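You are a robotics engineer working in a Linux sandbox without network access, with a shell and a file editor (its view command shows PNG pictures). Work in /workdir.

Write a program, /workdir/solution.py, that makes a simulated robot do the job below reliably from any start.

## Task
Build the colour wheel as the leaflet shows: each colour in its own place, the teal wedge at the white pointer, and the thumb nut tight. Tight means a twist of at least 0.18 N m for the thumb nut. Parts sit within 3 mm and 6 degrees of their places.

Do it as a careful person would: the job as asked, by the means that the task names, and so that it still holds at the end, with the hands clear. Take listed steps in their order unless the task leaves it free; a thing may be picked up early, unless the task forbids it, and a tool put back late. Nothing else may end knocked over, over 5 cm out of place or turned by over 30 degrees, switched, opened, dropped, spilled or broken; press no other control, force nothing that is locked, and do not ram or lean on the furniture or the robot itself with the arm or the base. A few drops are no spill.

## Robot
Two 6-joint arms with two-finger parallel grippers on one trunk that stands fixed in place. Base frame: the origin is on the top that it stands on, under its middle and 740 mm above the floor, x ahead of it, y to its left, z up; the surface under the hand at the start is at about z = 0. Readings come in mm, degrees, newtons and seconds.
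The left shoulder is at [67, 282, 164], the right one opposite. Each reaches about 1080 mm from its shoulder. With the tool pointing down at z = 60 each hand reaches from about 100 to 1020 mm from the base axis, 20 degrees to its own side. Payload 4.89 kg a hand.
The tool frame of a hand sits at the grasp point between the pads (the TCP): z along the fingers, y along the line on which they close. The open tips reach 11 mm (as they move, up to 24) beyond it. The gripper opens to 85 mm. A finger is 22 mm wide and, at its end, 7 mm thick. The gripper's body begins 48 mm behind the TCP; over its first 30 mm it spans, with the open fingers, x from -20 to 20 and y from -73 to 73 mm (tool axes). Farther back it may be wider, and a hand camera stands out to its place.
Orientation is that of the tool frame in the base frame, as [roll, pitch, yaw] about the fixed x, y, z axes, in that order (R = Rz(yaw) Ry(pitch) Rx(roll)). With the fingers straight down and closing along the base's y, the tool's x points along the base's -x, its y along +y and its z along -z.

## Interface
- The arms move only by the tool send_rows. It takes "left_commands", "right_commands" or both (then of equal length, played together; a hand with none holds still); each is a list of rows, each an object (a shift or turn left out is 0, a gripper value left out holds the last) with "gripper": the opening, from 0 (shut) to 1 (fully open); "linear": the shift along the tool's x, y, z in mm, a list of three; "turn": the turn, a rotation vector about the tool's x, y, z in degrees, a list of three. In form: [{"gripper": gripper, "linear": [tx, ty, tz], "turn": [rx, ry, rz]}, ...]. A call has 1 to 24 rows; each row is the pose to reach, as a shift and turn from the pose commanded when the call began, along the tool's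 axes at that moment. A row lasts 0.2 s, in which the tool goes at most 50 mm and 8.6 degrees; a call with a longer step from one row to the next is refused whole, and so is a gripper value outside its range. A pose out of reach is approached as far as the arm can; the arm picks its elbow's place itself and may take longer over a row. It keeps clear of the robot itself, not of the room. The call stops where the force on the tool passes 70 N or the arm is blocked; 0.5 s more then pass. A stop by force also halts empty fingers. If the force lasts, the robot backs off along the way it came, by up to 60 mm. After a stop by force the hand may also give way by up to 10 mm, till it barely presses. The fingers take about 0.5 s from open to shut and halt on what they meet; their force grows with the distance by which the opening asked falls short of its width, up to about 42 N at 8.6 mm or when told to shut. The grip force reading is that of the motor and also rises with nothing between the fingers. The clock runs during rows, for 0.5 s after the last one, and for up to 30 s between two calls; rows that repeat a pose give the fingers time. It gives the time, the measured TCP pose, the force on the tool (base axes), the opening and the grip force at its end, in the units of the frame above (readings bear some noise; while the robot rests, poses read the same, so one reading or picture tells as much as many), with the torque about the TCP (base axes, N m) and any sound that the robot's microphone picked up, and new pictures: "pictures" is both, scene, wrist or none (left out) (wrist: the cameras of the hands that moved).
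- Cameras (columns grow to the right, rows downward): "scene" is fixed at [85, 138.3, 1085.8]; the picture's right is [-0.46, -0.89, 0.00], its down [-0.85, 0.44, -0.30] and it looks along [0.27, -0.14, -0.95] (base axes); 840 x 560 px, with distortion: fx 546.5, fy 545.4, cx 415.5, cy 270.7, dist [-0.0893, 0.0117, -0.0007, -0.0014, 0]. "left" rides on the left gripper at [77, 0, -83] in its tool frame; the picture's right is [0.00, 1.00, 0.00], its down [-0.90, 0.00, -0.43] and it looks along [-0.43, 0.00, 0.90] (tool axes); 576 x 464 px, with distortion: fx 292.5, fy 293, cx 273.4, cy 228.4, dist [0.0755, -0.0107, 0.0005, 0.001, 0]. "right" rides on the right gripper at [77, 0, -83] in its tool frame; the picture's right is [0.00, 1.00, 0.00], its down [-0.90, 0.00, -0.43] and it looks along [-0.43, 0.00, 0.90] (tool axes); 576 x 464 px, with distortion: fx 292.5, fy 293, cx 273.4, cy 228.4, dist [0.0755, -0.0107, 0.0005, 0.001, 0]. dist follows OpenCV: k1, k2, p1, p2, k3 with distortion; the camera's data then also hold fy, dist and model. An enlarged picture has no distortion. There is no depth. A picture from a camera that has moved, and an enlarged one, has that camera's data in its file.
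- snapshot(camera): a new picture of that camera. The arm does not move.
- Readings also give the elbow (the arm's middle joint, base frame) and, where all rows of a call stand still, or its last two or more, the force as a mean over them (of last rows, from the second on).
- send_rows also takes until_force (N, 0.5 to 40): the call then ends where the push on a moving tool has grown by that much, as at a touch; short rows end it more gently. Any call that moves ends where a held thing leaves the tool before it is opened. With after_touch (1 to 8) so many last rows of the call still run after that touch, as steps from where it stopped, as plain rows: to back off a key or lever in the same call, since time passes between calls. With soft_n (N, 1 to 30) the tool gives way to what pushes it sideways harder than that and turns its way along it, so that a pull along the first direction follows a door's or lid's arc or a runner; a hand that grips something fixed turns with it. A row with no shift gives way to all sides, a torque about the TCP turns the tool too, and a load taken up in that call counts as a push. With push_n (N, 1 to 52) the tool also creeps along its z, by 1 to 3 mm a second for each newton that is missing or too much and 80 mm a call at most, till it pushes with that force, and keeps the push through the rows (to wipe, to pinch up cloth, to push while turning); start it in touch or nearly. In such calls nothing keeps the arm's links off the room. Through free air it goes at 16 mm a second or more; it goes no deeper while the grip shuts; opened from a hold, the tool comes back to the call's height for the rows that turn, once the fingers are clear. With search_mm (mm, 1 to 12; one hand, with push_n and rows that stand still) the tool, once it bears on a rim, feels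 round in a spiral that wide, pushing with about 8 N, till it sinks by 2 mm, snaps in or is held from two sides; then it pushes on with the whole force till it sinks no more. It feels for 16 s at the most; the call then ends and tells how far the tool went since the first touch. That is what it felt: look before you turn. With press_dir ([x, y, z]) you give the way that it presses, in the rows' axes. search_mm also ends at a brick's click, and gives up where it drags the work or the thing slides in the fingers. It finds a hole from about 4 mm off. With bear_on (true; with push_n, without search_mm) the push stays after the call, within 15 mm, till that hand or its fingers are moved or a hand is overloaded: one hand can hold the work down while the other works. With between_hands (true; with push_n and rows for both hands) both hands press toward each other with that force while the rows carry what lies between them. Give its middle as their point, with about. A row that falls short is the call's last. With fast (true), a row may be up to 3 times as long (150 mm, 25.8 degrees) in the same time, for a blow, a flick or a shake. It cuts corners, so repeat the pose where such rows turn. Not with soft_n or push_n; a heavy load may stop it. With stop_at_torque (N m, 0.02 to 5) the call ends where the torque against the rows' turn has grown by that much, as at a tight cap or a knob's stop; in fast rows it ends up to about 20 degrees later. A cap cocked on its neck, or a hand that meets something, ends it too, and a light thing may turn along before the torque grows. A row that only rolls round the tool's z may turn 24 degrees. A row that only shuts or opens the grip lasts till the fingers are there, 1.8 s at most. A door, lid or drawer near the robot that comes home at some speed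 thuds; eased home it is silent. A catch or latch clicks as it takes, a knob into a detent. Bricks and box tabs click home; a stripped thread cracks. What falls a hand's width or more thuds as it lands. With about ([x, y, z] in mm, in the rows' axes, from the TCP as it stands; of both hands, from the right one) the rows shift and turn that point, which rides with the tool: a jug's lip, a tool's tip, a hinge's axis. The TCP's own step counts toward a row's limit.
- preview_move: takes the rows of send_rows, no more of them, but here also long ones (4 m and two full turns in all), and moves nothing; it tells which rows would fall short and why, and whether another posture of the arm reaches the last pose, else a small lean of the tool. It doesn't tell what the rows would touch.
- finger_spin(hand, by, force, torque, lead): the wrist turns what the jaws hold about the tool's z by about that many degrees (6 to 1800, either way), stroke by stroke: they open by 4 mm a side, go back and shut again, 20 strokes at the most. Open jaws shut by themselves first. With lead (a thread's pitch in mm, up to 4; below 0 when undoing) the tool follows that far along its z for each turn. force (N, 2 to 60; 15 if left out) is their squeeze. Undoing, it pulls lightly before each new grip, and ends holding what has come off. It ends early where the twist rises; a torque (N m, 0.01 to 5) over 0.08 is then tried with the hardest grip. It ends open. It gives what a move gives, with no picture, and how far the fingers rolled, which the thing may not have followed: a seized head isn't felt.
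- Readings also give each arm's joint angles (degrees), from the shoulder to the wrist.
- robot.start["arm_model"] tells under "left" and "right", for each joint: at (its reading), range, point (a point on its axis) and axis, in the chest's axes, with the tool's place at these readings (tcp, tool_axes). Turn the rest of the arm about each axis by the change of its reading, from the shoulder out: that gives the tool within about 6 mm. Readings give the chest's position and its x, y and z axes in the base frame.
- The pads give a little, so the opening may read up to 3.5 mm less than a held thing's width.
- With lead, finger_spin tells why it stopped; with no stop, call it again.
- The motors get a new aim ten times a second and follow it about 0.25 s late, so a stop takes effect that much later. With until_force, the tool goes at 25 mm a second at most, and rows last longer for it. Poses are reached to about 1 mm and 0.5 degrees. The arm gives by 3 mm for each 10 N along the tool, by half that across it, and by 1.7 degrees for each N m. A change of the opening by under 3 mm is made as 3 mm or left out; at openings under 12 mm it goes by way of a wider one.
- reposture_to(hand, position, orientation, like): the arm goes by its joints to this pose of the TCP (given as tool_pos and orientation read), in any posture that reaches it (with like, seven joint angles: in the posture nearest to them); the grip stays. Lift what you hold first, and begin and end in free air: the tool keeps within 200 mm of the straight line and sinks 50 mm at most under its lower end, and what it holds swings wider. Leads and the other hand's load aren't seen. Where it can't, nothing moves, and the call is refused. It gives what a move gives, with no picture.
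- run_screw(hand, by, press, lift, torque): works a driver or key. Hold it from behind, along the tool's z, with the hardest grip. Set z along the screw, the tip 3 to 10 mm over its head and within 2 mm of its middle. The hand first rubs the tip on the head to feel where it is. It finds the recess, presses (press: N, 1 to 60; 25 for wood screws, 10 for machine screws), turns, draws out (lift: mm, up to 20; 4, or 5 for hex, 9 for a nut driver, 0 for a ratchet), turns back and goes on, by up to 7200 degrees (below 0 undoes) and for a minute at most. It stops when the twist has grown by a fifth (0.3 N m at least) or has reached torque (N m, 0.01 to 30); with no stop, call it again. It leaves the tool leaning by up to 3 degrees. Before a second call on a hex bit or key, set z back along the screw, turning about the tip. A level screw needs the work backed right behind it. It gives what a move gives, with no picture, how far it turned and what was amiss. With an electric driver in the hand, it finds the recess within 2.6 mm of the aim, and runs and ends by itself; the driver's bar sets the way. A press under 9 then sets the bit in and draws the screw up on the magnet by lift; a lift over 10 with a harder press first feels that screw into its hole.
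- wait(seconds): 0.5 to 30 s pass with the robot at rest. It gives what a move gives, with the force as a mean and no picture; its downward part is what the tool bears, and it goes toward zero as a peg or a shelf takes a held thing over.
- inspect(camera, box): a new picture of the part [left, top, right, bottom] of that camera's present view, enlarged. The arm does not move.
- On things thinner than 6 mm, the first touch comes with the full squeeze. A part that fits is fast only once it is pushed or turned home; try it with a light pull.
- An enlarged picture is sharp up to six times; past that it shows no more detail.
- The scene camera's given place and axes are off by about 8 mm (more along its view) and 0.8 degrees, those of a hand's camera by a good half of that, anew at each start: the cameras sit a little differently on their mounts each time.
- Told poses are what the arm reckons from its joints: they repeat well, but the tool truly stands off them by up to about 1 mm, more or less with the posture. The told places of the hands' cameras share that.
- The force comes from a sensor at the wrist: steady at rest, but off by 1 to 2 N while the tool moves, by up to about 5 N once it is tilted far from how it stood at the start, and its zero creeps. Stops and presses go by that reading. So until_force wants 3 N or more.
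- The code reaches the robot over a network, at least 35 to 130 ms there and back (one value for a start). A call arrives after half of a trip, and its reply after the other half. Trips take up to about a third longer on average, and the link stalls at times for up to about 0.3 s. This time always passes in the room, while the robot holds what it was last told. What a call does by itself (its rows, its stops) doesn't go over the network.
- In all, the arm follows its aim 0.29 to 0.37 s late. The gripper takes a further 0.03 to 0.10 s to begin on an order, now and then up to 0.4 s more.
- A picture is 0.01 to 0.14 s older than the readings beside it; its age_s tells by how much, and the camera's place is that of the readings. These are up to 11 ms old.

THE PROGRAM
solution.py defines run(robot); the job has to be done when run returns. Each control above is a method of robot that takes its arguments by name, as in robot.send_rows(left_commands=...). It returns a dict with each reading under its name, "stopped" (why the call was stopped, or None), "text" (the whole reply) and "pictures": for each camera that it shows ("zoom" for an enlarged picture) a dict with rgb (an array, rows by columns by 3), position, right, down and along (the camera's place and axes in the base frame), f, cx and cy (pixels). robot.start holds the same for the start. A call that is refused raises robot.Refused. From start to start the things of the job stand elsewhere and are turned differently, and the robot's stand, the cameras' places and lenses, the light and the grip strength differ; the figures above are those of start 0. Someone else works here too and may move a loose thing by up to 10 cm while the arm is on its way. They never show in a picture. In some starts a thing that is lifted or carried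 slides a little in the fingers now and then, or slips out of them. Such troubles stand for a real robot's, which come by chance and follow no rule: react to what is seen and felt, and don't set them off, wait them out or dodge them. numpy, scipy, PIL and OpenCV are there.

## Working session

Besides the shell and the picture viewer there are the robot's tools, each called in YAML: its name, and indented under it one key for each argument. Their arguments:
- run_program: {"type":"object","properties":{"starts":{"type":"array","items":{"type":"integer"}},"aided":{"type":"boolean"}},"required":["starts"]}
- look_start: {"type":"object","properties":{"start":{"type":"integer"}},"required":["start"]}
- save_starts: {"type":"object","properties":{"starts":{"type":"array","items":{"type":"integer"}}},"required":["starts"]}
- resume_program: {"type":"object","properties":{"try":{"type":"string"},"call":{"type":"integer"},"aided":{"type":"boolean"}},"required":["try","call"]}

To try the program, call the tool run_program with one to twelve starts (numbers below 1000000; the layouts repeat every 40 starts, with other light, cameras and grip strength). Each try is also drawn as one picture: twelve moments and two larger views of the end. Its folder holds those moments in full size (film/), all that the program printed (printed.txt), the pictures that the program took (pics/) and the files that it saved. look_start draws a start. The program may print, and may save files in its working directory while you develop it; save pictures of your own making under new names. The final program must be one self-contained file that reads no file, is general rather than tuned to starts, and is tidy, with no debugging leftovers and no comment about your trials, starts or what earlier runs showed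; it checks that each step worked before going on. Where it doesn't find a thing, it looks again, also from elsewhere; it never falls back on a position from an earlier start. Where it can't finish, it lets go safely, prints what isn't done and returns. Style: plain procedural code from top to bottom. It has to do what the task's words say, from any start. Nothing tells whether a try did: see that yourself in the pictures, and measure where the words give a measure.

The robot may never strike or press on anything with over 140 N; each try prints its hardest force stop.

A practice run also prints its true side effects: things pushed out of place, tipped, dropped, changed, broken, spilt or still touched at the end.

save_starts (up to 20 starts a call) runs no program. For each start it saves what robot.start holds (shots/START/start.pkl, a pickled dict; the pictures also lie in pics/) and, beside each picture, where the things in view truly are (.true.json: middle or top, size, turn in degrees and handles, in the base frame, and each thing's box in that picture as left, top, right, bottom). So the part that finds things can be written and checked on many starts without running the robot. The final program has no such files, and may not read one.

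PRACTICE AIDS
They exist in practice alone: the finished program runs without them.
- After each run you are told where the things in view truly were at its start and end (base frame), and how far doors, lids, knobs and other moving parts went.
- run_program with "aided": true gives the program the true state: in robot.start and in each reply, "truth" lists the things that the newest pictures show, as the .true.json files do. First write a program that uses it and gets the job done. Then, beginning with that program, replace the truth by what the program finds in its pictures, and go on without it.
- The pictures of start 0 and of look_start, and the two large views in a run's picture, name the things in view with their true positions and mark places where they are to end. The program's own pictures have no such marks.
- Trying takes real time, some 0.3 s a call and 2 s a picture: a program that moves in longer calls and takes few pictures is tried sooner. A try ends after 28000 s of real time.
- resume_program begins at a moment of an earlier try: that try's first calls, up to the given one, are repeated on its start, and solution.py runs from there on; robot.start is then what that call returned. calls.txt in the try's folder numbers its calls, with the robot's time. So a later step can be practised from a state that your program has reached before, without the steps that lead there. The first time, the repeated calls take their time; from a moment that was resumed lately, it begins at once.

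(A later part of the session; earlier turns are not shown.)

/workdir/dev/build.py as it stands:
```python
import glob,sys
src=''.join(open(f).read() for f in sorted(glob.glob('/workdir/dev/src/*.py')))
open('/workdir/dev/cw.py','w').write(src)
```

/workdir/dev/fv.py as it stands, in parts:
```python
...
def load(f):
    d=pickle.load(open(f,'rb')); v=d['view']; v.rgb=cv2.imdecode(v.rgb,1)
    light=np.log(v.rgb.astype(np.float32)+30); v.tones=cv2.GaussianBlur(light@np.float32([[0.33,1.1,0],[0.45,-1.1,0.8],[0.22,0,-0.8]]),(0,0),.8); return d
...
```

```bash
cd /workdir/dev; cat src/d_fit.py
```

```text
# ---------------------------------------------------------------- fitting a shape to a picture

FAINT = 0.008  # an edge's least change of tone for each pixel


def behind(planes, points, eye, grow):
    """Which points a convex solid, grown by so much, hides from the eye."""
    a, b = points @ planes[:, :3].T - planes[:, 3] - grow, eye @ planes[:, :3].T - planes[:, 3] - grow
    crossing = a / np.where(a == b, 1e-9, a - b)
    enter = np.where(a > 0, np.where(b < a, crossing, np.inf), 0).max(1)
    return enter < np.where((a <= 0) & (b > 0), crossing, 1).min(1)


def in_sight(view, points, screens=()):
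    """Which points are in the picture, and hidden neither by the fingers nor by the screening things."""
    seen = in_frame(view, points)
    groups = [(view.tool, view.fingers)]
    for at, solids in groups + [(thing.pose, SHAPES[thing.kind].solids) for thing in screens]:
        local, eye = apply(inv(at), points), apply(inv(at), view.camera[:3, 3])
        for planes in solids:
            seen &= ~behind(planes, local, eye, 0.4)
    return seen


def outline(view, edges, at):
    """Where edge samples show from this camera, the direction across each, and its weight."""
    corner, wall, cap, rounding = edges[:, :3], edges[:, 3:6], edges[:, 6:9], edges[:, 9:10]
    centre = corner - rounding * (wall + cap)
    sight = unit((view.camera[:3, 3] - at[:3, 3]) @ at[:3, :3] - centre)
    a, b = dot(sight, wall), dot(sight, cap)
    contour = (a > 0) != (b > 0)
    weight = np.where(contour, 1, edges[:, 10] * (a > 0))
    use = weight > 0
    wall, cap, sight, a, b = wall[use], cap[use], sight[use], a[use, None], b[use, None]
    bulge = unit(np.where(contour[use, None], np.abs(b) * wall + np.abs(a) * cap, wall + cap))
    across = unit(np.cross(np.cross(wall, cap), sight))
    across *= np.sign(dot(across, wall))[:, None]
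    return apply(at, centre[use] + rounding[use] * bulge), across @ at[:3, :3].T, weight[use]


def open_edges(view, kind, at, screens=()):
    """The edge samples of a shape that nothing hides."""
    edges, eye = SHAPES[kind].edges, apply(inv(at), view.camera[:3, 3])
    seen = in_sight(view, apply(at, edges[:, :3]), screens)
    for planes in SHAPES[kind].solids:
        seen &= ~behind(planes, edges[:, :3], eye, -0.3)
    return edges[seen]


def nearest_edges(view, points, across, reach, pixel, falling):
    """How far across from each point the picture has a sharp edge, and how sure that edge is.

    At the points marked as falling, only an edge that is darker on its outer side counts.
    """
    middle = project(view, points)
    normal = project(view, points + 0.75 * pixel * across) - middle
    count = int(reach / pixel / 0.75) + 5
    line = middle[:, None] + np.arange(-count, count + 1)[:, None] * normal[:, None]
    sideways = 2 * normal[:, None, ::-1] * (1, -1)
    one, two, three = (sample(view.tones, line + side * sideways) for side in (-1, 0, 1))
    profile = (one + two + three) / 3
    change = profile[:, 2:] - profile[:, :-2]
    slope = norm(change, axis=2) / 1.5
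    slope[falling] *= change[falling, :, 0] < 0
    before, here, after = slope[:, 3:-5], slope[:, 4:-4], slope[:, 5:-3]
    sharp = here - np.minimum(slope[:, :-8], slope[:, 8:]) - norm(one - three, axis=2)[:, 5:-5] / 4
    sharp = np.maximum(sharp, 0) * ((here >= before) & (here >= after))
    offsets = 0.75 * pixel * np.arange(5 - count, count - 4)
    best = np.arange(len(points)), (np.sqrt(sharp) * np.exp(-(offsets / reach) ** 2)).argmax(1)
    before, here, after, sharp = before[best], here[best], after[best], sharp[best]
    between = np.clip(0.5 * (before - after) / np.minimum(before - 2 * here + after, -1e-6), -1, 1)
    return offsets[best[1]] + 0.75 * pixel * between, sharp ** 2 / (sharp ** 2 + FAINT ** 2)


def fit(view, kind, guess, reach, slack=(8, 8, 15, 15), screens=()):
    """The pose near guess at which the shape's edges lie on those of the picture, and the share that do.

    Edges are sought within reach; slack is how far the guess may be off: sideways, in height, in tilt and in yaw.
    """
    at, pivot = guess, pose(SHAPES[kind].middle)
    pixel = norm(guess[:3, 3] - view.camera[:3, 3]) / view.f
    finest = max(3 * pixel, 1.0)
    stiffness = np.repeat([*slack[:2], *np.radians(slack[2:])], (2, 1, 2, 1)) ** -2
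    for k, reach in enumerate(np.r_[np.geomspace(max(reach, finest), finest, 5), finest]):
        if k % 3 == 0:
            edges = open_edges(view, kind, at, screens)
        points, across, weight = outline(view, edges, at)
        if len(points) < 12:
            return guess, 0.0
        offset, sure = nearest_edges(view, points, across, reach, pixel, (kind == "wheel") & (points[:, 2] > 40))
        centre = (at @ pivot)[:3, 3]
        levers = np.c_[across, np.cross(points - centre, across)]
        drift = np.r_[centre - (guess @ pivot)[:3, 3], np.radians(turn_of(at @ inv(guess)))]
        change = np.zeros(6)
        for scale in reach * np.array([0.5, 0.25, 0.15, 0.12]):
            trust = weight * sure / (scale ** 2 + (offset - levers @ change) ** 2) / 4
            change = np.linalg.solve(levers.T * trust @ levers + np.diag(stiffness),
                                     levers.T @ (trust * offset) - stiffness * drift)
        at = pose(centre + change[:3], np.degrees(change[3:])) @ pose(-centre) @ at
    close = np.exp(-((offset - levers @ change) / ((0.6 if kind == "nut" else 0.2) + 0.8 * pixel)) ** 2)
    facing = across @ view.camera[:3, :2]
    sides = 2 * (facing[:, 0] > 0) + (facing[:, 1] > 0)
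    held, all_of = np.bincount(sides, weight * sure * close, 4), np.bincount(sides, weight, 4)
    return at, float(0.6 * held.sum() / all_of.sum() + 0.4 * (held / (all_of + 1e-9))[all_of > weight.sum() / 10].min())


def best_of(fits):
    return max(fits, key=lambda result: result[1])


# ---------------------------------------------------------------- finding shapes in a picture

def edge_map(view, height, grain):
    """The picture's edges as seen straight down on a level plane: twice their angle, as complex numbers."""
    eye, size = view.camera[:3, 3], np.array(view.rgb.shape[1::-1])
    rays = np.c_[(np.array([[0, 0], [0, 1], [1, 0], [1, 1]]) * size - view.centre) / view.f, np.ones(4)]
    rays = rays @ view.camera[:3, :3].T
    corners = eye + rays * ((eye[2] - height) / np.maximum(-rays[:, 2], 0.6 * norm(rays, axis=1)))[:, None]
    fine = int(np.clip(round(grain * view.f / (eye[2] - height)), 1, 5))
    first, counts = np.r_[corners[:, :2].min(0), height], np.ptp(corners[:, :2], axis=0) // grain
    xs, ys = (first[k] + grain * ((np.arange(counts[k] * fine) + 0.5) / fine - 0.5) for k in (0, 1))
    grid = np.stack([*np.meshgrid(xs, ys), np.full((len(ys), len(xs)), height)], -1)
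    tones = sample(view.tones, project(view, grid))
    dx, dy = (cv2.Sobel(tones, cv2.CV_32F, k, 1 - k, scale=1 / 8) for k in (1, 0))
    slope = np.sqrt((dx * dx + dy * dy).sum(2))
    sharp = np.maximum(slope - cv2.GaussianBlur(slope, (0, 0), 2.5), 0) * in_frame(view, grid)
    field = np.dstack([(dx * dx - dy * dy).sum(2), 2 * (dx * dy).sum(2)])
    field *= (sharp ** 2 / (sharp ** 2 + (0.6 * FAINT) ** 2) / (slope ** 2 + 1e-9))[..., None]
    field = cv2.resize(field, None, fx=1 / fine, fy=1 / fine, interpolation=cv2.INTER_AREA)
    field = fine * cv2.GaussianBlur(field, (0, 0), 1.1)
    return Record(field=field[..., 0] + 1j * field[..., 1], corner=first, grain=grain, eye=eye, sight=rays.mean(0),
                  tones=np.where(in_frame(view, grid)[..., None], tones, 0)[::fine, ::fine])


def on_map(chart, points):
    """The map's cells (column, row) in which these points show."""
    level = chart.eye + (points - chart.eye) * ((chart.corner[2] - chart.eye[2]) / (points - chart.eye)[..., 2:])
    return (level - chart.corner)[..., :2] / chart.grain


def traced(view, chart, edges, at):
    """How edge samples would show in the map: their cells, and the factors that match them with its field."""
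    points, across, weight = outline(view, edges, at)
    cells = on_map(chart, points)
    along = unit(on_map(chart, points + np.cross(across, unit(points - chart.eye))) - cells)
    return cells, (along @ (-1j, -1)) ** 2 * weight / weight.sum()


def peaks(view, chart, kind, poses, least):
    """Where a shape matches the map when these poses are shifted about at their heights, the best first."""
    size = [cv2.getOptimalDFTSize(n + 40) for n in chart.field.shape]
    spectrum = fft2(chart.field.astype(np.complex64), size)
    poses, scores, sight = poses.copy(), [], chart.sight
    for at in poses:
        middle = apply(at, SHAPES[kind].middle)[0]
        at[:3, 3] += chart.eye + sight * (middle - chart.eye)[2] / sight[2] - middle
        cells, factors = traced(view, chart, SHAPES[kind].edges, at)
        cells = np.rint(cells - on_map(chart, chart.eye + sight)).astype(int)
        stencil = np.zeros(size, np.complex64)
        np.add.at(stencil, (cells[:, 1] % size[0], cells[:, 0] % size[1]), factors.conj())
        scores.append(ifft2(spectrum * fft2(stencil).conj()).real)
    best, which = np.max(scores, 0).astype(np.float32), np.argmax(scores, 0)
    rows, columns = np.nonzero((best > least) & (best == cv2.dilate(best, np.ones((15, 15)))))
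    for k in np.argsort(-best[rows, columns])[:60]:
        at, ray = poses[which[rows[k], columns[k]]], chart.corner + chart.grain * np.r_[columns[k], rows[k], 0] - chart.eye
        middle = apply(at, SHAPES[kind].middle)[0]
        yield pose(chart.eye + ray * (middle - chart.eye)[2] / ray[2] - middle) @ at


def find_wheel(view, yaws):
    """The wheel's pose in a picture, turned by about one of the yaws; None if it does not show."""
    for guess in islice(peaks(view, edge_map(view, 43.5, 1.5), "wheel", turns(Z, yaws), 0.12), 2):
        at, score = fit(view, "wheel", guess, 6)
        if score > 0.55:
            return at
    return None


def standing_on(height, kind, at, eye):
    """The pose moved along the line of sight until the part's lowest point is at that height."""
    ray = apply(at, SHAPES[kind].middle)[0] - eye
    return pose(ray * (height - apply(at, SHAPES[kind].corners)[:, 2].min()) / ray[2]) @ at


def best_fit(view, chart, kind, guess):
    """Fits a part that may be some mm off the guess; it leans otherwise only if that fits clearly better."""
    centre = apply(guess, SHAPES[kind].middle)[0]
    shifts = np.array([(x, y) for x in range(-5, 6) for y in range(-5, 6)])
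    trials = []
    for lean in [0 * Z, *(11 * spoke(np.arange(0, 360, 60))), *(22 * spoke(np.arange(0, 360, 30)))]:
        at = pose(centre, lean) @ pose(-centre) @ guess
        cells, factors = traced(view, chart, SHAPES[kind].edges, at)
        cells = np.clip(np.rint(cells + shifts[:, None]).astype(int), 0, np.array(chart.field.shape[::-1]) - 1)
        match = (chart.field[cells[..., 1], cells[..., 0]] @ factors).real
        trials.append((match.max(), pose((*chart.grain * shifts[match.argmax()], 0)) @ at))
    off_board = depth_outside(BOARD[:4], apply(inv(S.board), centre))[0]
    margin = 0.03 if 0 < off_board < SHAPES[kind].radius else 0.25
    if chart.corner[2] > 45:
        level, score = fit(view, kind, trials[0][1], 4, (8, 8, 0.2, 15))
    else:
        grounds = [0] * int(off_board > -5) + [BOARD_TOP] * int(off_board < 12) + [STAND_TOP] * (kind == "washer")
        level, score = best_of(fit(view, kind, standing_on(ground, kind, trials[0][1], chart.eye), 4, (8, 0.1, 0.2, 15))
                               for ground in grounds)
    trials.sort(key=lambda trial: -trial[0])
    if score > 0.95 - margin or trials[0][0] < 0.3:
        return level, score
    at, other = best_of(fit(view, kind, at, 4) for _, at in trials[:3])
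    return (at, other) if other > score + margin and tilt_of(inv(guess) @ at) > 5 else (level, score)


def board_tones(view, point):
    """The tones of the wooden board near a point; if it does not show, as they were last seen."""
    board = np.array([(x, y, BOARD_TOP) for x in range(-140, 151, 14) for y in range(-415, 416, 14) if abs(y) > 145])
    board = apply(S.board, board)
    board = board[in_sight(view, board)]
    if len(board) > 20:
        nearest = board[np.argsort(norm(board - point, axis=1))[:160]]
        S.board_tones[view.hand] = np.median(sample(view.tones, project(view, nearest)), axis=0)
    return S.board_tones[view.hand]


def find_at(view, kind, at, score):
    """A part as it shows at this pose; its colour is lightness, red against green, and green against blue."""
    points, across, weight = outline(view, open_edges(view, kind, at), at)
    find = Record(kind=kind, pose=at, score=score, detail=weight.sum(), colour=np.zeros(3), shown=0)
    if (weight == 1).sum() > 4:
        inside = (points - np.multiply.outer((2.5, 4), across))[:, weight == 1].reshape(-1, 3)
        tones = sample(view.tones, project(view, inside))
        plain = tones[:, 2 if kind == "nut" else 0]  # shade darkens a part, and glints whiten the brass
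        find.colour = np.median(tones[plain >= np.median(plain)], axis=0) - board_tones(view, middle_of(find))
        find.shown = in_sight(view, apply(at, SHAPES[kind].corners)).mean()
    return find


def worth(find, name):
    """How well a find passes for the part of that name, by its edges and its colour."""
    kind, tones, sheen = KIT[name]
    misfit = norm((100 * find.colour - tones) / (sheen, 5, 5))
    return (find.score - 0.25) * find.shown - 0.012 * misfit ** 2 if find.kind == kind else -1


def evidence(find):
    return max(worth(find, name) for name in KIT) * np.sqrt(find.detail * SHAPES[find.kind].radius)


def distinct(found):
    """Of the finds that overlap, those with the most evidence."""
    kept = []
    for thing in sorted((find for find in found if evidence(find) > 0), key=evidence, reverse=True):
        local = [(other, apply(inv(other.pose), middle_of(thing))[0]) for other in kept]
        if all(depth_outside(SHAPES[other.kind].solids[0], point * (1, 1, 0) + SHAPES[other.kind].middle * Z) > 8
               or abs(point[2]) > 45 for other, point in local):
            kept.append(thing)
    return kept


# How parts are sought: kind, tilt, the side that is lowest, the step between the yaws to try, and how many to expect.
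SEARCHES = [("wedge", 0, 0, 9, 11), ("hub", 0, 0, 360, 1), ("washer", 0, 0, 360, 3),
            ("disc", 0, 0, 360, 7), ("disc", 32, 0, 30, 5), ("disc", 90, 0, 15, 3),
            ("nut", 0, 0, 360, 4), ("nut", 180, 0, 360, 4), ("nut", 90, 0, 20, 3)]
# How else they may come to rest after a fall.
TUMBLES = [("wedge", tilt, side, 12, 1) for tilt in (50, 90, 125, 150) for side in (0, 108, 180, -108)]
TUMBLES += [("wedge", 180, 0, 12, 1), ("disc", 180, 0, 360, 2)] + [("disc", tilt, 0, 20, 2) for tilt in (60, 120, 148)]
TUMBLES += [("nut", tilt, 0, 15, 6) for tilt in (40, 72, 110, 145)]


def grounds_near(point, span):
    """About how high a part may rest within span of this point: beside the wheel, on it, or on its stud."""
    x, y, _ = apply(inv(S.wheel.pose), point)[0]
    outside = max(abs(x), abs(y)) - 124
    return [8] * int(outside > -span) + [44] * int(outside < span) + [72] * int(np.hypot(x, y) < 15 + span)


def may_lie_at(view, point, ground):
    """Whether a point in a picture is over such ground: not on the robot, on a seated disc or far from the board."""
    x, y, _ = apply(inv(S.board), point)[0]
    if not (-400 < x < 180 and abs(y) < 555) or ground not in grounds_near(point, 5):
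        return False
    sight = np.linspace(view.camera[:3, 3], point, 12)
    discs = [S.things[name] for name in S.seated if KIT[name][0] == "disc"]
    clear = gaps(view.hand, postures_of(view.hand, view.tool[None]), 85, apply(inv(view.tool), sight[3:]))[0][0] > 2
    return clear and in_sight(view, 2 * sight[-1:] - sight[-4], discs)[0]


def keep_colour(view, chart, name):
    """Cuts an edge map down to the patches of a part's colour. Tells whether it has any."""
    colours = 100 * (chart.tones - board_tones(view, chart.eye))
    palette = [KIT[name][1], (0, 0, 0)] + [tones for kind, tones, _ in KIT.values() if kind == KIT[name][0]]
    misfits = np.array([norm((colours - tones) / (20, 5, 5), axis=2) for tones in palette])
    patches = (misfits[0] < np.minimum(misfits.min(0) + 1.5, 8)).astype(np.uint8)
    patches = cv2.dilate(cv2.erode(patches, np.ones((7, 7))), np.ones((31, 31) if KIT[name][0] == "wedge" else (13, 13)))
    x, y, columns, rows = cv2.boundingRect(patches)
    chart.field = (chart.field * patches)[y:y + rows, x:x + columns]
    chart.corner = chart.corner + chart.grain * np.array([x, y, 0])
    chart.sight = chart.corner + chart.grain * np.array([columns, rows, 0]) / 2 - chart.eye
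    return rows > 0


def convincing(view, find):
    """Whether enough of a find's edges show. An empty seat has a wedge's outline too, but no knob."""
    if find.kind != "wedge":
        return find.score > 0.35
    if tilt_of(find.pose) > 40:
        return find.score > (0.72 if tilt_of(find.pose) > 135 else 0.58)
    return find.score > 0.35 and fit(view, "knob", find.pose, 1.5, (1, 1, 1, 1))[1] > 0.2


def detect(view, searches, ground=8, name=None):
    """The parts in a picture that rest at about the height of this ground; with a name, only those of its colour."""
    chart, found = edge_map(view, ground + 15, 1.3), []
    if name and not keep_colour(view, chart, name):
        return []
    for kind, tilt, side, step, most in searches:
        lying = turns(Y, tilt) @ turns(Z, -side)
        lying = up(ground - apply(lying, SHAPES[kind].corners)[:, 2].min()) @ lying
        guesses = (guess for guess in peaks(view, chart, kind, turns(Z, np.arange(0, 360, step)) @ lying, 0.16)
                   if may_lie_at(view, apply(guess, SHAPES[kind].middle)[0], ground))
        for guess in islice(guesses, most):
            ends = [guess, guess @ up(22) @ turns(Y, 180)] if (kind, tilt) == ("disc", 90) else [guess]
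            find = find_at(view, kind, *best_of(best_fit(view, chart, kind, end) for end in ends))
            lowest = apply(find.pose, SHAPES[kind].corners)[:, 2].min()
            if find.shown > 0.8 and -14 < lowest - ground < 22 and convincing(view, find):
                found.append(find)
    return distinct(found)
```

```bash
cd /workdir/dev; cat stack.py wrap.py lg2.sh; cat ../solution.py; sed -n 1,80p ../runs/032*/*/log.txt 2>/dev/null | cut -c1-220 | head -90; ls ../runs/032* 
```

```text
"""practice only: lets the stacked parts fall over the built wheel, again and again, to test the recovery"""
import wrap,cw,pickle,numpy as np
from cw import *
from PIL import Image
flag=[False]; rng=[None]
def drop(h,name):
    t=S.things[name]; r=rng[0]; flag[0]=False
    p=apply(S.wheel.pose,r.uniform(15,115)*spoke(r.uniform(0,360))+72*Z)[0]
    cw.carry(h,t,pose(p)@SPINS,r.uniform(15,45) if name!='hub plate' else r.uniform(15,30))
    cw.set_fingers(h,t.width+8); cw.set_fingers(h,0); wrap.log('DROPPED',name,apply(inv(S.wheel.pose),p)[0].round())
def rig(seed):
    rng[0]=np.random.default_rng(seed); put0,check0=cw.put_in,cw.check_seat
    def put_in(h,name):
        if flag[0] and abs(180-tilt_of(S.aim[h]))<60: drop(h,name); return False
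        return put0(h,name)
    def tighten(h,nut):
        if flag[0]:
            cw.rise(h,30); drop(h,'thumb nut'); nut.pose=tool(h)@nut.held; nut.pose[2,3]=44; return False
        return True
    plan0=cw.plan_grasp
    def plan_grasp(name):
        p=plan0(name)
        if p and name=='washer' and norm((S.things[name].pose-S.wheel.pose)[:2,3])<5: p.shallow=False
        return p
    cw.plan_grasp=plan_grasp
    cw.put_in=put_in; cw.tighten=tighten; cw.check_seat=lambda h,n: n=='thumb nut' or check0(h,n)
def cycle(name,limit=300):
    if name in S.seated: S.seated.remove(name)
    flag[0]=True; t0=S.now['t']; cw.TIME_LIMIT=t0+limit; cw.install(name); ok=name in S.seated and not flag[0]
    wrap.log('RESULT',name,ok); print(name[:3],int(ok),int(S.now['t']-t0),end='; '); cw.TIME_LIMIT=1e9
    if ok and name=='thumb nut': S.things[name].pose=up(7)@S.things[name].pose
    return ok
def aside(name):
    if name in S.seated: S.seated.remove(name)
    wrap.cur[0]=name; S.misses=[]; S.looks=[]
    p=cw.find_part(name) and cw.plan_grasp(name)
    if p and cw.take(name,p): cw.rise(p.hand,45); cw.put_down(p.hand,S.things[name],0)
def resumed(robot,seed,nuts,washers,hubs=0):
    def body(r):
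        wrap.resume(r,'/workdir/runs/028_start258/ck_0710_put_in_thumb_nut.pkl')
        h='left'; S.aim[h]=tool(h); wrap.cur[0]='thumb nut'; cw.rise(h,25); cw.see_wheel(photograph(h)); cw.put_down(h,S.things['thumb nut'],0); rig(seed); ok=True
        for k in range(washers):
            ok=cycle('washer')
            if not ok: break
        if ok and hubs: aside('washer')
        for k in range(hubs):
            if not cycle('hub plate'): break
    wrap.main(robot,body)
"""dev wrapper: logs to log.txt, saves fits and checkpoints"""
import sys,os,time,pickle,traceback,copy
import numpy as np, cv2
cv2.setNumThreads(1)
import cw
from cw import *
np.set_printoptions(precision=2,suppress=True,linewidth=200)
LOG=open('log.txt','a',buffering=1); depth=[0]; calls=[0]; stack=[]; cur=['']; lastreply=[None]; lastprev=['']
def log(*a): print(f"{calls[0]:4d} {S.now['t'] if hasattr(S,'now') else 0:6.1f} "+' '*depth[0]+' '.join(str(x) for x in a),file=LOG)
def short(v):
    if isinstance(v,np.ndarray):
        if v.shape==(4,4): return f"<{v[:3,3].round(1)} t{tilt_of(v):.1f}>"
        return str(v.round(1)) if v.size<8 else f"arr{v.shape}"
    if isinstance(v,Record):
        if hasattr(v,'rgb'): return f"view({v.hand})"
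        if hasattr(v,'cost'): return f"plan({v.hand} cost {v.cost:.0f} rest {v.rest} w{v.width} lean {180-tilt_of(v.tool):.0f} U{postures_of(v.hand,v.part@v.tool).round()})"
        return f"{v.kind}{middle_of(v).round(1)}t{tilt_of(v.pose):.0f}"+(f" s{v.score:.2f}" if hasattr(v,'score') else '')+(f" c{(v.colour*100).round()}" if hasattr(v,'colour') else '')
    if isinstance(v,(list,tuple)): return '['+', '.join(short(x) for x in v)+']'
    if isinstance(v,dict): return '{..}'
    if isinstance(v,float): return f"{v:.2f}"
    return str(v)
class Proxy:
    def __init__(s,r): s.r=r; s.start=r.start; s.Refused=r.Refused
    def __getattr__(s,k):
        f=getattr(s.r,k)
        def g(**kw):
            try: r=f(**kw)
            except s.Refused as x: log('REFUSED',k,x); calls[0]+=1; raise
            calls[0]+=1
            if k=='send_rows': lastreply[0]=r
            if k=='preview_move': lastprev[0]=r['text']
            if r.get('stopped') or k=='finger_spin' or 'search_mm' in kw or 'sound' in r['text'] or 'heard' in r['text']:
                h='left' if 'left_commands' in kw or kw.get('hand')=='left' else 'right'
                log('!',k,r.get('stopped'),'|',' '.join(l for l in r['text'].split('\n') if not l.startswith(('left','right','chest','t:','stopped')))[:420],'F',r.get(h+'_force'),'T',r.get(h+'_wrist_torque'),'P',r.get(h+'_tool_pos'),'w',r.get(h+'_grip_width'))
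            return r
        return g
def state(): return {k:v for k,v in vars(S).items() if k not in('robot','now')}
def trace(n,args=True):
    f=getattr(cw,n)
    def g(*a,**k):
        if n=='install': cur[0]=a[0]
        if n in('install','tighten','put_in'): pickle.dump(state(),open(f'ck_{calls[0]:04d}_{n}_{cur[0].replace(" ","_")}.pkl','wb'))
        if args: log(n,*[short(x)[:70] for x in a])
        depth[0]+=1; stack.append(n); t=time.process_time()
        try: r=f(*a,**k)
        finally: depth[0]-=1; stack.pop()
        if args or not(r is True or r is np.True_ or isinstance(r,np.ndarray) or (n=='found_seated' and r is False)): log(' =',n,short(r),f"cpu{time.process_time()-t:.1f}" if time.process_time()-t>1 else '')
        return r
    setattr(cw,n,g)
def install_hooks():
    for n in 'locate_wheel calibrate survey install spot take put_in put_down tighten review in_seat'.split(): hasattr(cw,n) and trace(n)
    for n in 'plan_grasp detect check_seat carry travel make_way feel see_held see_wheel shows_seated twist rise'.split(): hasattr(cw,n) and trace(n,False)
    send0=cw.send
    def send(h,path,*a,**k):
        r=send0(h,path,*a,**k)
        if not r and not lastreply[0].get('stopped'): log('send short',h,'U',postures_of(h,path[-1]).round(),'at',posture(h).round(),'J',S.now[h+'_joint angles'],'|',' '.join(l for l in lastreply[0]['text'].split('\n') if not l.startswith(('left','right','chest','t:')))[:300])
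        return r
    cw.send=send
    reach0=cw.in_reach
    def in_reach(h,path):
        r=reach0(h,path)
        if not r: log('in_reach False',h,postures_of(h,path[-1]).round(),len(path),' '.join(lastprev[0].split('\n'))[:600])
        return r
    cw.in_reach=in_reach
    straight0=cw.straight
    def straight(h,*a,**k):
        r=straight0(h,*a,**k)
        if stack and stack[-1]=='twist': log('tz',S.now[h+'_wrist_torque'][2])
        return r
    cw.straight=straight
    holds0=cw.holds
    def holds(h,t):
        r=holds0(h,t)
        if not r: log('holds False',width(h),t.width)
        return r
    cw.holds=holds
    press0=cw.press
    def press(h,**k):
        z=tool(h)[2,3]; press0(h,**k); log('press',k.get('search_mm'),'dz',round(tool(h)[2,3]-z,1),'base',(tool(h)@S.things[cur[0]].held-S.wheel.pose)[:3,3].round(1))
    cw.press=press
    home0=cw.home_in
    def home_in(h,g):
        c=calls[0]; home0(h,g); log('home_in',calls[0]-c,(tool(h)-g)[:3,3].round(2))
    cw.home_in=home_in
    fit0=cw.fit; os.makedirs('fits',exist_ok=True); cnt=[0]
    def save(view,**kw):
        v=copy.copy(view); del v.tones; v.rgb=cv2.imencode('.png',view.rgb)[1]; cnt[0]+=1
        pickle.dump(dict(view=v,name=cur[0],call=calls[0],**kw),open(f'fits/{cnt[0]:04d}_{stack[-1] if stack else ""}.pkl','wb')); return cnt[0]
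    last=[None]
    def fit(view,kind,guess,reach,*a,**k):
        at,s=fit0(view,kind,guess,reach,*a,**k)
        if stack and stack[-1] in('take','see_held','see_wheel','shows_seated'):
            n=save(view,kind=kind,guess=guess,at=at,score=s,reach=reach,a=a) if last[0] is not view else ''; last[0]=view
            log('fit',n,stack[-1],kind,f"s{s:.2f}",'d',(at-guess)[:3,3].round(2),'r',turn_of(at@inv(guess)).round(1))
        return at,s
    cw.fit=fit
    det0=cw.detect
    def detect(view,kinds,ground=8,name=None):
        r=det0(view,kinds,ground,name); log('saved',save(view,kinds=list(kinds),ground=ground,found=r,S={k:v for k,v in state().items() if k!='things'})); return r
    cw.detect=detect
def resume(robot,path):
    vars(S).update(pickle.load(open(path,'rb'))); S.robot=robot; S.now=robot.start
    s0=pickle.load(open('/workdir/shots/0/start.pkl','rb')); robot.start=dict(robot.start,pictures=s0['pictures'])
def main(robot,body=None):
    install_hooks(); p=Proxy(robot)
    try: (body or cw.run)(p)
    except Exception: log(traceback.format_exc()); print(traceback.format_exc()[-600:])
    log('END cpu',round(time.process_time()))
#!/bin/bash
# lg2.sh run fromcall tocall : compact log
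awk -v a=$2 -v b=$3 '$1>=a && $1<=b' /workdir/runs/$1/log.txt | grep -v "saved\|fit [0-9]* see_\|fit  see_\|detect \[\]\|in_reach\|= spot\|= install\|= feel\|holds False\| take [a-z]* [a-z]* *plan\| take washer plan" | sed -E 's/stopped in row ([0-9]+) \([a-z]+ hand\): the force on the tool changed.* F /touch row \1 F /; s/stopped in row.*sank.*first touch:/SANK/; s/ T \[[^]]*\]//; s/  +/ /g' | cut -c1-${W:-150}
import os,sys
os.environ.setdefault('OMP_NUM_THREADS','1'); os.environ.setdefault('OPENBLAS_NUM_THREADS','1')
sys.path.insert(0,'/workdir/dev')
import stack
def run(robot): stack.resumed(robot,2,0,6)
calls.txt
ck_0013_install_washer.pkl
film
film.png
fits
log.txt
pics
printed.txt
solution.py
```

```bash
cd /workdir/dev; grep -v "saved\|fit .* see_" ../runs/032_start258/log.txt | sed -n 1,75p | cut -c1-260; cat sol_dev.py
```

```text
   4 1001.5 put_down left nut[ 207.9 -151.6   25.5]t0 s0.76 c[-39.   9.  26.] 0
  10 1007.0   ! send_rows stopped in row 13 (left hand): the force on the tool changed by as much as was asked; the commanded pose now lies on the row's line, as far along as the tool got |  F [-1.4, -0.6, 1.5] T [0.08, -0.15, 0.0] P [433.8, 492.1, 48.0] w 29.
  11 1011.4   = feel False 
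  13 1014.3  = put_down None 
  13 1014.3 install washer
  13 1014.3  spot washer [355.4 239.6  70.2] 210 170 0.15
  17 1018.1    = detect [] 
  17 1018.1    = detect [washer[356.4 239.6  70. ]t0 s0.73 c[  8. -13. -18.]] 
  17 1018.1   = spot True cpu1.2
  17 1018.1   = plan_grasp plan(left cost 12 rest None w24 lean 0 U[ -9. 320.  93.   0.  90.  79.]) cpu1.8
  17 1018.1  take washer plan(left cost 12 rest None w24 lean 0 U[ -9. 320.  93.   0.  90.  79.
  21 1023.5   fit 5 take washer s0.71 d [-0.1  -0.13  0.  ] r [0. 0. 0.]
  26 1030.7   holds False 7.7 24
  28 1034.1   = take False 
  28 1034.1  spot washer [356.3 239.5  70. ] 210 170 0.15
  32 1038.8    = detect [] 
  32 1038.8    = detect [washer[357.6 239.9  69. ]t0 s0.74 c[-19. -10. -17.]] 
  32 1038.8   = spot True cpu1.1
  32 1038.8   = plan_grasp plan(left cost 27 rest None w24 lean 12 U[ -6. 317.  94.  11.  86. -17.]) cpu1.5
  32 1038.8  take washer plan(left cost 27 rest None w24 lean 12 U[ -6. 317.  94.  11.  86. -17
  36 1043.6   fit 8 take washer s0.78 d [-0.33 -0.02  0.15] r [ 0. -0. -0.]
  41 1050.9   holds False 7.3 24
  43 1054.2   = take False 
  43 1054.2  spot washer [357.3 239.9  69.1] 210 170 0.15
  47 1058.8    = detect [washer[355.9 243.7  62.2]t0 s0.38 c[-20. -11. -16.]] 
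  47 1058.8    = detect [washer[355.7 240.2  68.7]t0 s0.70 c[-20. -11. -16.]] 
  47 1058.8   = spot True cpu1.2
  47 1058.8   = plan_grasp plan(left cost 555 rest None w24 lean 12 U[  1. 293.  93.   3.  78. -73.]) cpu1.4
  47 1058.8  take washer plan(left cost 555 rest None w24 lean 12 U[  1. 293.  93.   3.  78. -7
  51 1063.5   fit 11 take washer s0.72 d [ 0.04 -0.29  0.18] r [ 0. -0.  0.]
  56 1070.7   holds False 7.3 24
  58 1074.5   = take False 
  58 1074.5  spot washer [355.8 240.   68.8] 210 170 0.15
  62 1077.4    = detect [washer[358.9 240.9  62.6]t6 s0.64 c[-21. -10. -16.]] 
  62 1077.4    = detect [washer[356.2 239.4  68.7]t0 s0.71 c[-21. -10. -17.]] 
  62 1077.4   = spot True cpu1.1
  62 1077.4   = plan_grasp plan(left cost 568 rest None w24 lean 12 U[ -12.  331.   93.   11.   95. -157.]) cpu1.2
  62 1077.4  take washer plan(left cost 568 rest None w24 lean 12 U[ -12.  331.   93.   11.   9
  66 1083.9   fit 14 take washer s0.72 d [-1.53 -0.17  0.55] r [ 0.  0. -0.]
  71 1091.1   holds False 7.7 24
  73 1094.4   = take False 
  73 1094.4  spot washer [354.7 239.2  69.3] 210 170 0.15
  77 1097.6    = detect [] 
  77 1097.6    = detect [washer[356.7 240.3  73.4]t0 s0.75 c[ 54. -17. -24.]] 
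  77 1097.6   = spot True cpu1.2
  77 1097.6   = plan_grasp plan(left cost 33 rest None w24 lean 12 U[  -2.  300.   98.   -9.   82. -138.]) cpu2.4
  77 1097.6  take washer plan(left cost 33 rest None w24 lean 12 U[  -2.  300.   98.   -9.   82
  81 1103.4   fit 17 take washer s0.62 d [-0.52 -0.24 -0.75] r [-0. -0.  0.]
  86 1110.8   holds False 7.3 24
  88 1114.2   = take False 
  88 1114.2  spot washer [404.2 620.5  20. ] 360 380 0.25
  92 1118.6    = detect [] 
  92 1118.6   = spot False 
  92 1118.6  spot washer [224.2 619.7  20. ] 360 380 0.25
  96 1122.6    = detect [] 
  96 1122.6   = spot False 
  96 1122.6  spot washer [404.9 440.5  20. ] 360 380 0.25
 100 1126.9    = detect [] 
 100 1126.9    = detect [] 
 100 1126.9   = spot False 
 100 1126.9  spot washer [224.9 439.7  20. ] 360 380 0.25
 104 1132.5    = detect [] 
 104 1132.5    = detect [] 
 104 1132.5   = spot False cpu1.2
 104 1132.5  spot washer [405.8 240.5  20. ] 360 380 0.25
 108 1137.1    = detect [] 
 108 1137.1    = detect [washer[356.2 241.6  63.9]t0 s0.82 c[-21. -13. -19.]] 
 108 1137.1    = detect [washer[356.  241.   68.7]t0 s0.85 c[-21. -13. -19.]] 
 108 1137.1   = spot True cpu1.4
 108 1137.1  spot washer [356.  241.   68.7] 210 170 0.25
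 112 1141.6    = detect [] 
 112 1141.6    = detect [washer[356.7 241.5  68.8]t0 s0.70 c[-26. -11. -18.]] 
 112 1141.6   = spot True cpu1.2
 112 1141.6   = plan_grasp plan(left cost 41 rest None w24 lean 12 U[ -3. 307.  93.  10.  83. 145.]) cpu1.8
 112 1141.6  take washer plan(left cost 41 rest None w24 lean 12 U[ -3. 307.  93.  10.  83. 145
import os,sys
os.environ.setdefault('OMP_NUM_THREADS','1'); os.environ.setdefault('OPENBLAS_NUM_THREADS','1')
sys.path.insert(0,'/workdir/dev')
import wrap
def run(robot): wrap.main(robot)
```

```bash
cd /workdir/dev; python3 - <<'E'
import json,glob
f=sorted(glob.glob('/workdir/shots/0/pics/*scene*.true.json'))[0]
for t in json.load(open(f)):
    print(t if not isinstance(t,dict) else {k:v for k,v in t.items() if k!='box'})
E
python3 - <<'E'
s=open('/workdir/dev/stack.py').read()
a=s.index("    plan0=cw.plan_grasp"); b=s.index("    cw.put_in=put_in")
open('/workdir/dev/stack.py','w').write(s[:a]+s[b:])
E
grep -n "shallow" stack.py; python3 build.py
```

```text
time_s
things
```

```bash
cd /workdir/dev; python3 - <<'E'
import json,glob
f=sorted(glob.glob('/workdir/shots/0/pics/*scene*.true.json'))[0]
d=json.load(open(f))['things']
for t in (d if isinstance(d,list) else d.items()):
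    s=str(t)
    if 'washer' in s or 'hub' in s or 'nut' in s or 'stand' in s: print(s[:400])
E
```

```text
{'name': 'hub plate', 'centre': [465.0, -260.0, 21.0], 'size': [80.0, 80.0, 18.0], 'yaw': -90.0, 'tilt': 0, 'foot_top_z': [12.0, 30.0], 'box': [476, 174, 514, 209]}
{'name': 'steel washer', 'centre': [330.0, -345.0, 22.0], 'size': [24.0, 24.0, 4.0], 'yaw': -90.0, 'tilt': 0, 'foot_top_z': [20.0, 24.0], 'box': [556, 219, 567, 230]}
```

resume_program:
  try: "028_start258"
  call: 723

```text
start 258: the program ran to its end; ended at 1321 s after 248 calls; force stops 0; side effects: none; picture: runs/033_start258/film.png
truly, at the start (base frame, mm): teal wedge middle [183.0, -72.0, 22.0], turned -147.0 degrees; navy wedge middle [285.0, 436.0, 28.0], turned -177.0 degrees; plum wedge middle [358.0, -44.0, 28.0], turned -110.0 degrees; pink wedge middle [362.0, 430.0, 28.0], turned 90.0 degrees; red wedge middle [258.0, 50.0, 28.0], turned -80.0 degrees; coral wedge middle [458.0, 430.0, 28.0], turned -90.0 degrees; mustard wedge middle [358.0, 49.0, 28.0], turned -65.0 degrees; cream wedge middle [158.0, 571.0, 16.0], turned 36.0 degrees; brown wedge middle [462.0, 50.0, 28.0], turned 90.0 degrees; sage wedge middle [358.0, 525.0, 28.0], turned -80.0 degrees; white sample disc middle [322.0, 662.0, 23.0], turned 82.0 degrees; grey sample disc middle [263.0, 646.0, 23.0], turned 1.0 degrees; black sample disc middle [445.0, 620.0, 23.0], turned -90.0 degrees; gold sample disc middle [460.0, 525.0, 23.0], turned -90.0 degrees; hub plate middle [465.0, -60.0, 21.0], turned -90.0 degrees; steel washer middle [330.0, -145.0, 22.0], turned -90.0 degrees
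truly, at the end (base frame, mm): teal wedge middle [419.0, 240.0, 52.0], turned -91.0 degrees; navy wedge middle [407.0, 202.0, 52.0], turned -126.0 degrees; plum wedge middle [375.0, 180.0, 52.0], turned -162.0 degrees; pink wedge middle [336.0, 179.0, 52.0], turned 163.0 degrees; red wedge middle [305.0, 203.0, 52.0], turned 126.0 degrees; coral wedge middle [293.0, 240.0, 52.0], turned 90.0 degrees; mustard wedge middle [304.0, 278.0, 52.0], turned 54.0 degrees; cream wedge middle [335.0, 300.0, 52.0], turned 18.0 degrees; brown wedge middle [376.0, 301.0, 52.0], turned -18.0 degrees; sage wedge middle [407.0, 278.0, 52.0], turned -54.0 degrees; white sample disc middle [451.0, 337.0, 47.0], turned 25.0 degrees; grey sample disc middle [451.0, 144.0, 47.0], turned -93.0 degrees; black sample disc middle [259.0, 145.0, 47.0], turned -169.0 degrees; gold sample disc middle [259.0, 336.0, 47.0], turned -112.0 degrees; hub plate middle [355.0, 239.0, 59.0], turned -62.0 degrees; steel washer middle [353.0, 299.0, 52.0], turned -98.0 degrees
was 0 306;
```

```bash
cd /workdir/dev; grep -v "saved\|fit .* see_\|detect \[\]\|= spot" ../runs/033_start258/log.txt | sed -n 1,90p | cut -c1-260
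```

```text
   4 1001.5 put_down left nut[ 207.9 -151.6   25.5]t0 s0.76 c[-39.   9.  26.] 0
  10 1007.0   ! send_rows stopped in row 15 (left hand): the force on the tool changed by as much as was asked; the commanded pose now lies on the row's line, as far along as the tool got |  F [-1.6, -0.2, 1.3] T [0.06, -0.2, 0.01] P [433.6, 492.7, 47.8] w 29.
  11 1011.6   = feel False 
  13 1014.5  = put_down None 
  13 1014.5 install washer
  13 1014.5  spot washer [355.4 239.6  70.2] 210 170 0.15
  17 1018.3    = detect [washer[356.3 239.8  70. ]t0 s0.71 c[  9. -13. -18.]] 
  17 1018.3   = plan_grasp plan(left cost 12 rest None w24 lean 0 U[ -9. 320.  93.  -0.  90.  85.]) cpu1.8
  17 1018.3  take washer plan(left cost 12 rest None w24 lean 0 U[ -9. 320.  93.  -0.  90.  85.
  21 1023.0   fit 5 take washer s0.76 d [ 0.19 -0.1   0.1 ] r [-0. -0. -0.]
  31 1036.2   = take True 
  37 1042.2  DROPPED washer [-12.  39.  72.]
  37 1042.2  holds False 0.0 24
  37 1042.2  holds False 0.0 24
  37 1042.2  holds False 0.0 24
  37 1042.2  spot washer [343.3 278.3  46. ] 210 170 0.15
  41 1046.2    = detect [washer[342.4 279.7  54.2]t20 s0.84 c[  7. -15. -19.]] 
  41 1046.2   = plan_grasp plan(left cost 29 rest None w24 lean 12 U[  6. 264.  78.  -1.  83.  83.]) cpu1.1
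  41 1046.2  take washer plan(left cost 29 rest None w24 lean 12 U[  6. 264.  78.  -1.  83.  83
  45 1052.2   fit 8 take washer s0.64 d [1.25 0.47 1.53] r [ 0.6 -0.   0. ]
  49 1056.1    ! send_rows stopped in row 6 (left hand): the force on the tool changed by as much as was asked; the commanded pose now lies on the row's line, as far along as the tool got |  F [-1.8, -0.1, 1.5] T [0.05, -0.25, 0.04] P [342.8, 285.2, 83.3] w 40
  50 1059.0    = feel False 
  56 1066.2   holds False 0.0 24
  58 1069.3   = take False 
  58 1069.3  spot washer [343.6 280.1  55.8] 210 170 0.15
  62 1073.1    = detect [washer[343.3 282.   57.4]t0 s0.50 c[-11. -14. -19.]] 
  62 1073.1   = plan_grasp plan(left cost 22 rest None w24 lean 0 U[ -1. 285.  80.  -0.  90.  41.]) cpu1.7
  62 1073.1  take washer plan(left cost 22 rest None w24 lean 0 U[ -1. 285.  80.  -0.  90.  41.
  66 1078.7   fit 12 take washer s0.55 d [-0.58 -0.48  0.04] r [-0. -0.  0.]
  70 1082.6    ! send_rows stopped in row 8 (left hand): the force on the tool changed by as much as was asked; the commanded pose now lies on the row's line, as far along as the tool got |  F [-2.0, -0.6, 0.5] T [0.06, -0.21, 0.0] P [342.1, 280.5, 78.1] w 40.
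  71 1086.3    = feel False 
  77 1093.4   holds False 0.0 24
  79 1097.1   = take False 
  79 1097.1  spot washer [342.7 281.5  57.4] 210 170 0.15
  83 1101.5    = detect [washer[356.1 292.3  51.7]t0 s0.78 c[-26. -10. -16.]] 
  83 1101.5   = plan_grasp plan(left cost 1475 rest None w24 lean 50 U[  6. 294.  74.  50.  85.  -4.]) 
  83 1101.5  take washer plan(left cost 1475 rest None w24 lean 50 U[  6. 294.  74.  50.  85.  
  87 1107.0   fit 16 take washer s0.86 d [ 0.12 -0.19  0.64] r [-0.  0.  0.]
  91 1111.0    ! send_rows stopped in row 5 (left hand): the force on the tool changed by as much as was asked; the commanded pose now lies on the row's line, as far along as the tool got |  F [-2.4, -2.0, 4.0] T [0.2, -0.55, -0.08] P [370.7, 295.6, 77.7] w 40
  92 1113.7    = feel False 
  93 1115.4   = take False 
  93 1115.4  spot washer [356.2 292.1  52.4] 210 170 0.15
  97 1118.2    = detect [washer[357.4 292.   55.2]t0 s0.79 c[ 53. -17. -24.]] 
  97 1118.2   = plan_grasp plan(left cost 666 rest None w24 lean 0 U[  1. 295.  78.   0.  90. -16.]) cpu1.1
  97 1118.2  take washer plan(left cost 666 rest None w24 lean 0 U[  1. 295.  78.   0.  90. -16
 101 1123.7   fit 20 take washer s0.79 d [-2.36 -0.13 -0.84] r [-0.  0. -0.]
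 104 1125.3    ! send_rows stopped in row 10 (left hand): the force on the tool changed by as much as was asked; the commanded pose now lies on the row's line, as far along as the tool got |  F [-1.2, -1.0, 0.4] T [0.15, -0.17, -0.01] P [355.5, 291.7, 86.8] w 
 105 1129.3    = feel False 
 106 1131.0   = take False 
 106 1131.0  spot washer [404.2 620.5  20. ] 360 380 0.25
 110 1135.3  spot washer [224.2 619.7  20. ] 360 380 0.25
 114 1139.4  spot washer [404.9 440.5  20. ] 360 380 0.25
 118 1143.6  spot washer [224.9 439.7  20. ] 360 380 0.25
 122 1147.7  spot washer [405.8 240.5  20. ] 360 380 0.25
 126 1151.7    = detect [washer[355.8 292.   52.4]t0 s0.70 c[-27. -11. -17.]] 
 126 1151.7  spot washer [355.8 292.   52.4] 210 170 0.25
 130 1155.9    = detect [washer[356.1 291.9  51.8]t0 s0.79 c[-50.  -8. -15.]] 
 130 1155.9   = plan_grasp plan(left cost 1511 rest None w24 lean 50 U[  4. 299.  75.  50.  87.  -3.]) 
 130 1155.9  take washer plan(left cost 1511 rest None w24 lean 50 U[  4. 299.  75.  50.  87.  
 134 1161.4   fit 33 take washer s0.82 d [0.17 0.12 0.65] r [-0.  0. -0.]
 138 1165.4    ! send_rows stopped in row 5 (left hand): the force on the tool changed by as much as was asked; the commanded pose now lies on the row's line, as far along as the tool got |  F [-2.5, -2.4, 3.6] T [0.2, -0.53, -0.13] P [371.1, 294.3, 77.7] w 40
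 139 1168.2    = feel False 
 140 1169.9   = take False 
 140 1169.9  spot washer [356.3 292.   52.5] 210 170 0.15
 144 1175.7    = detect [washer[355.5 292.2  52.4]t0 s0.79 c[ -6. -16. -19.]] 
 144 1175.7   = plan_grasp None 
 144 1175.7  spot washer [355.5 292.2  52.4] 210 170 0.15
 148 1181.0    = detect [washer[355.4 292.   52.8]t0 s0.75 c[ -5. -15. -18.]] 
 148 1181.0   = plan_grasp plan(left cost 1509 rest None w24 lean 0 U[  1. 293.  76.   0.  90. 169.]) 
 148 1181.0  take washer plan(left cost 1509 rest None w24 lean 0 U[  1. 293.  76.   0.  90. 16
 153 1194.0   fit 40 take washer s0.85 d [ 0.43 -0.05  0.57] r [-0.  0.  0.]
 157 1198.0    ! send_rows stopped in row 8 (left hand): the force on the tool changed by as much as was asked; the commanded pose now lies on the row's line, as far along as the tool got |  F [-1.2, -0.8, 1.7] T [0.14, -0.2, 0.0] P [356.7, 291.4, 77.1] w 40.0
 158 1201.2    = feel False 
 164 1208.3   holds False 0.0 24
 166 1211.2   = take False 
 166 1211.2  spot washer [355.8 291.9  53.4] 210 170 0.15
 170 1214.2    = detect [washer[355.6 294.5  53.1]t0 s0.79 c[ 30. -15. -18.]] 
 170 1214.2   = plan_grasp plan(left cost 1477 rest None w24 lean 0 U[   2.  292.   76.    0.   90. -164.]) 
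 170 1214.2  take washer plan(left cost 1477 rest None w24 lean 0 U[   2.  292.   76.    0.   9
 176 1228.6   fit 44 take washer s0.85 d [-0.02  0.42  0.22] r [-0.  0. -0.]
 180 1232.5    ! send_rows stopped in row 7 (left hand): the force on the tool changed by as much as was asked; the commanded pose now lies on the row's line, as far along as the tool got |  F [-1.2, -0.5, 2.1] T [0.07, -0.2, 0.01] P [355.0, 295.3, 76.9] w 39.
 181 1235.6    = feel False 
 187 1242.8   holds False 0.0 24
 189 1245.9   = take False 
 189 1245.9  spot washer [355.6 294.9  53.4] 210 170 0.15
 193 1248.9    = detect [washer[228.5 185.8  22. ]t0 s0.46 c[ 36. -11. -15.]] 
 193 1248.9    = detect [washer[357.4 296.6  55.2]t0 s0.63 c[ 59. -18. -23.]] 
 193 1248.9   = plan_grasp plan(left cost 579 rest None w24 lean 25 U[  4. 295.  80.  25.  88.  -4.]) cpu1.0
 193 1248.9  take washer plan(left cost 579 rest None w24 lean 25 U[  4. 295.  80.  25.  88.  -
 198 1258.5   fit 48 take washer s0.85 d [-1.17 -0.4  -0.71] r [ 0.  0. -0.]
```

```bash
cd /workdir/dev; cp sol_dev.py ../solution.py; rm -rf src_v6; cp -r src src_v6
```

```text
(no output)
```

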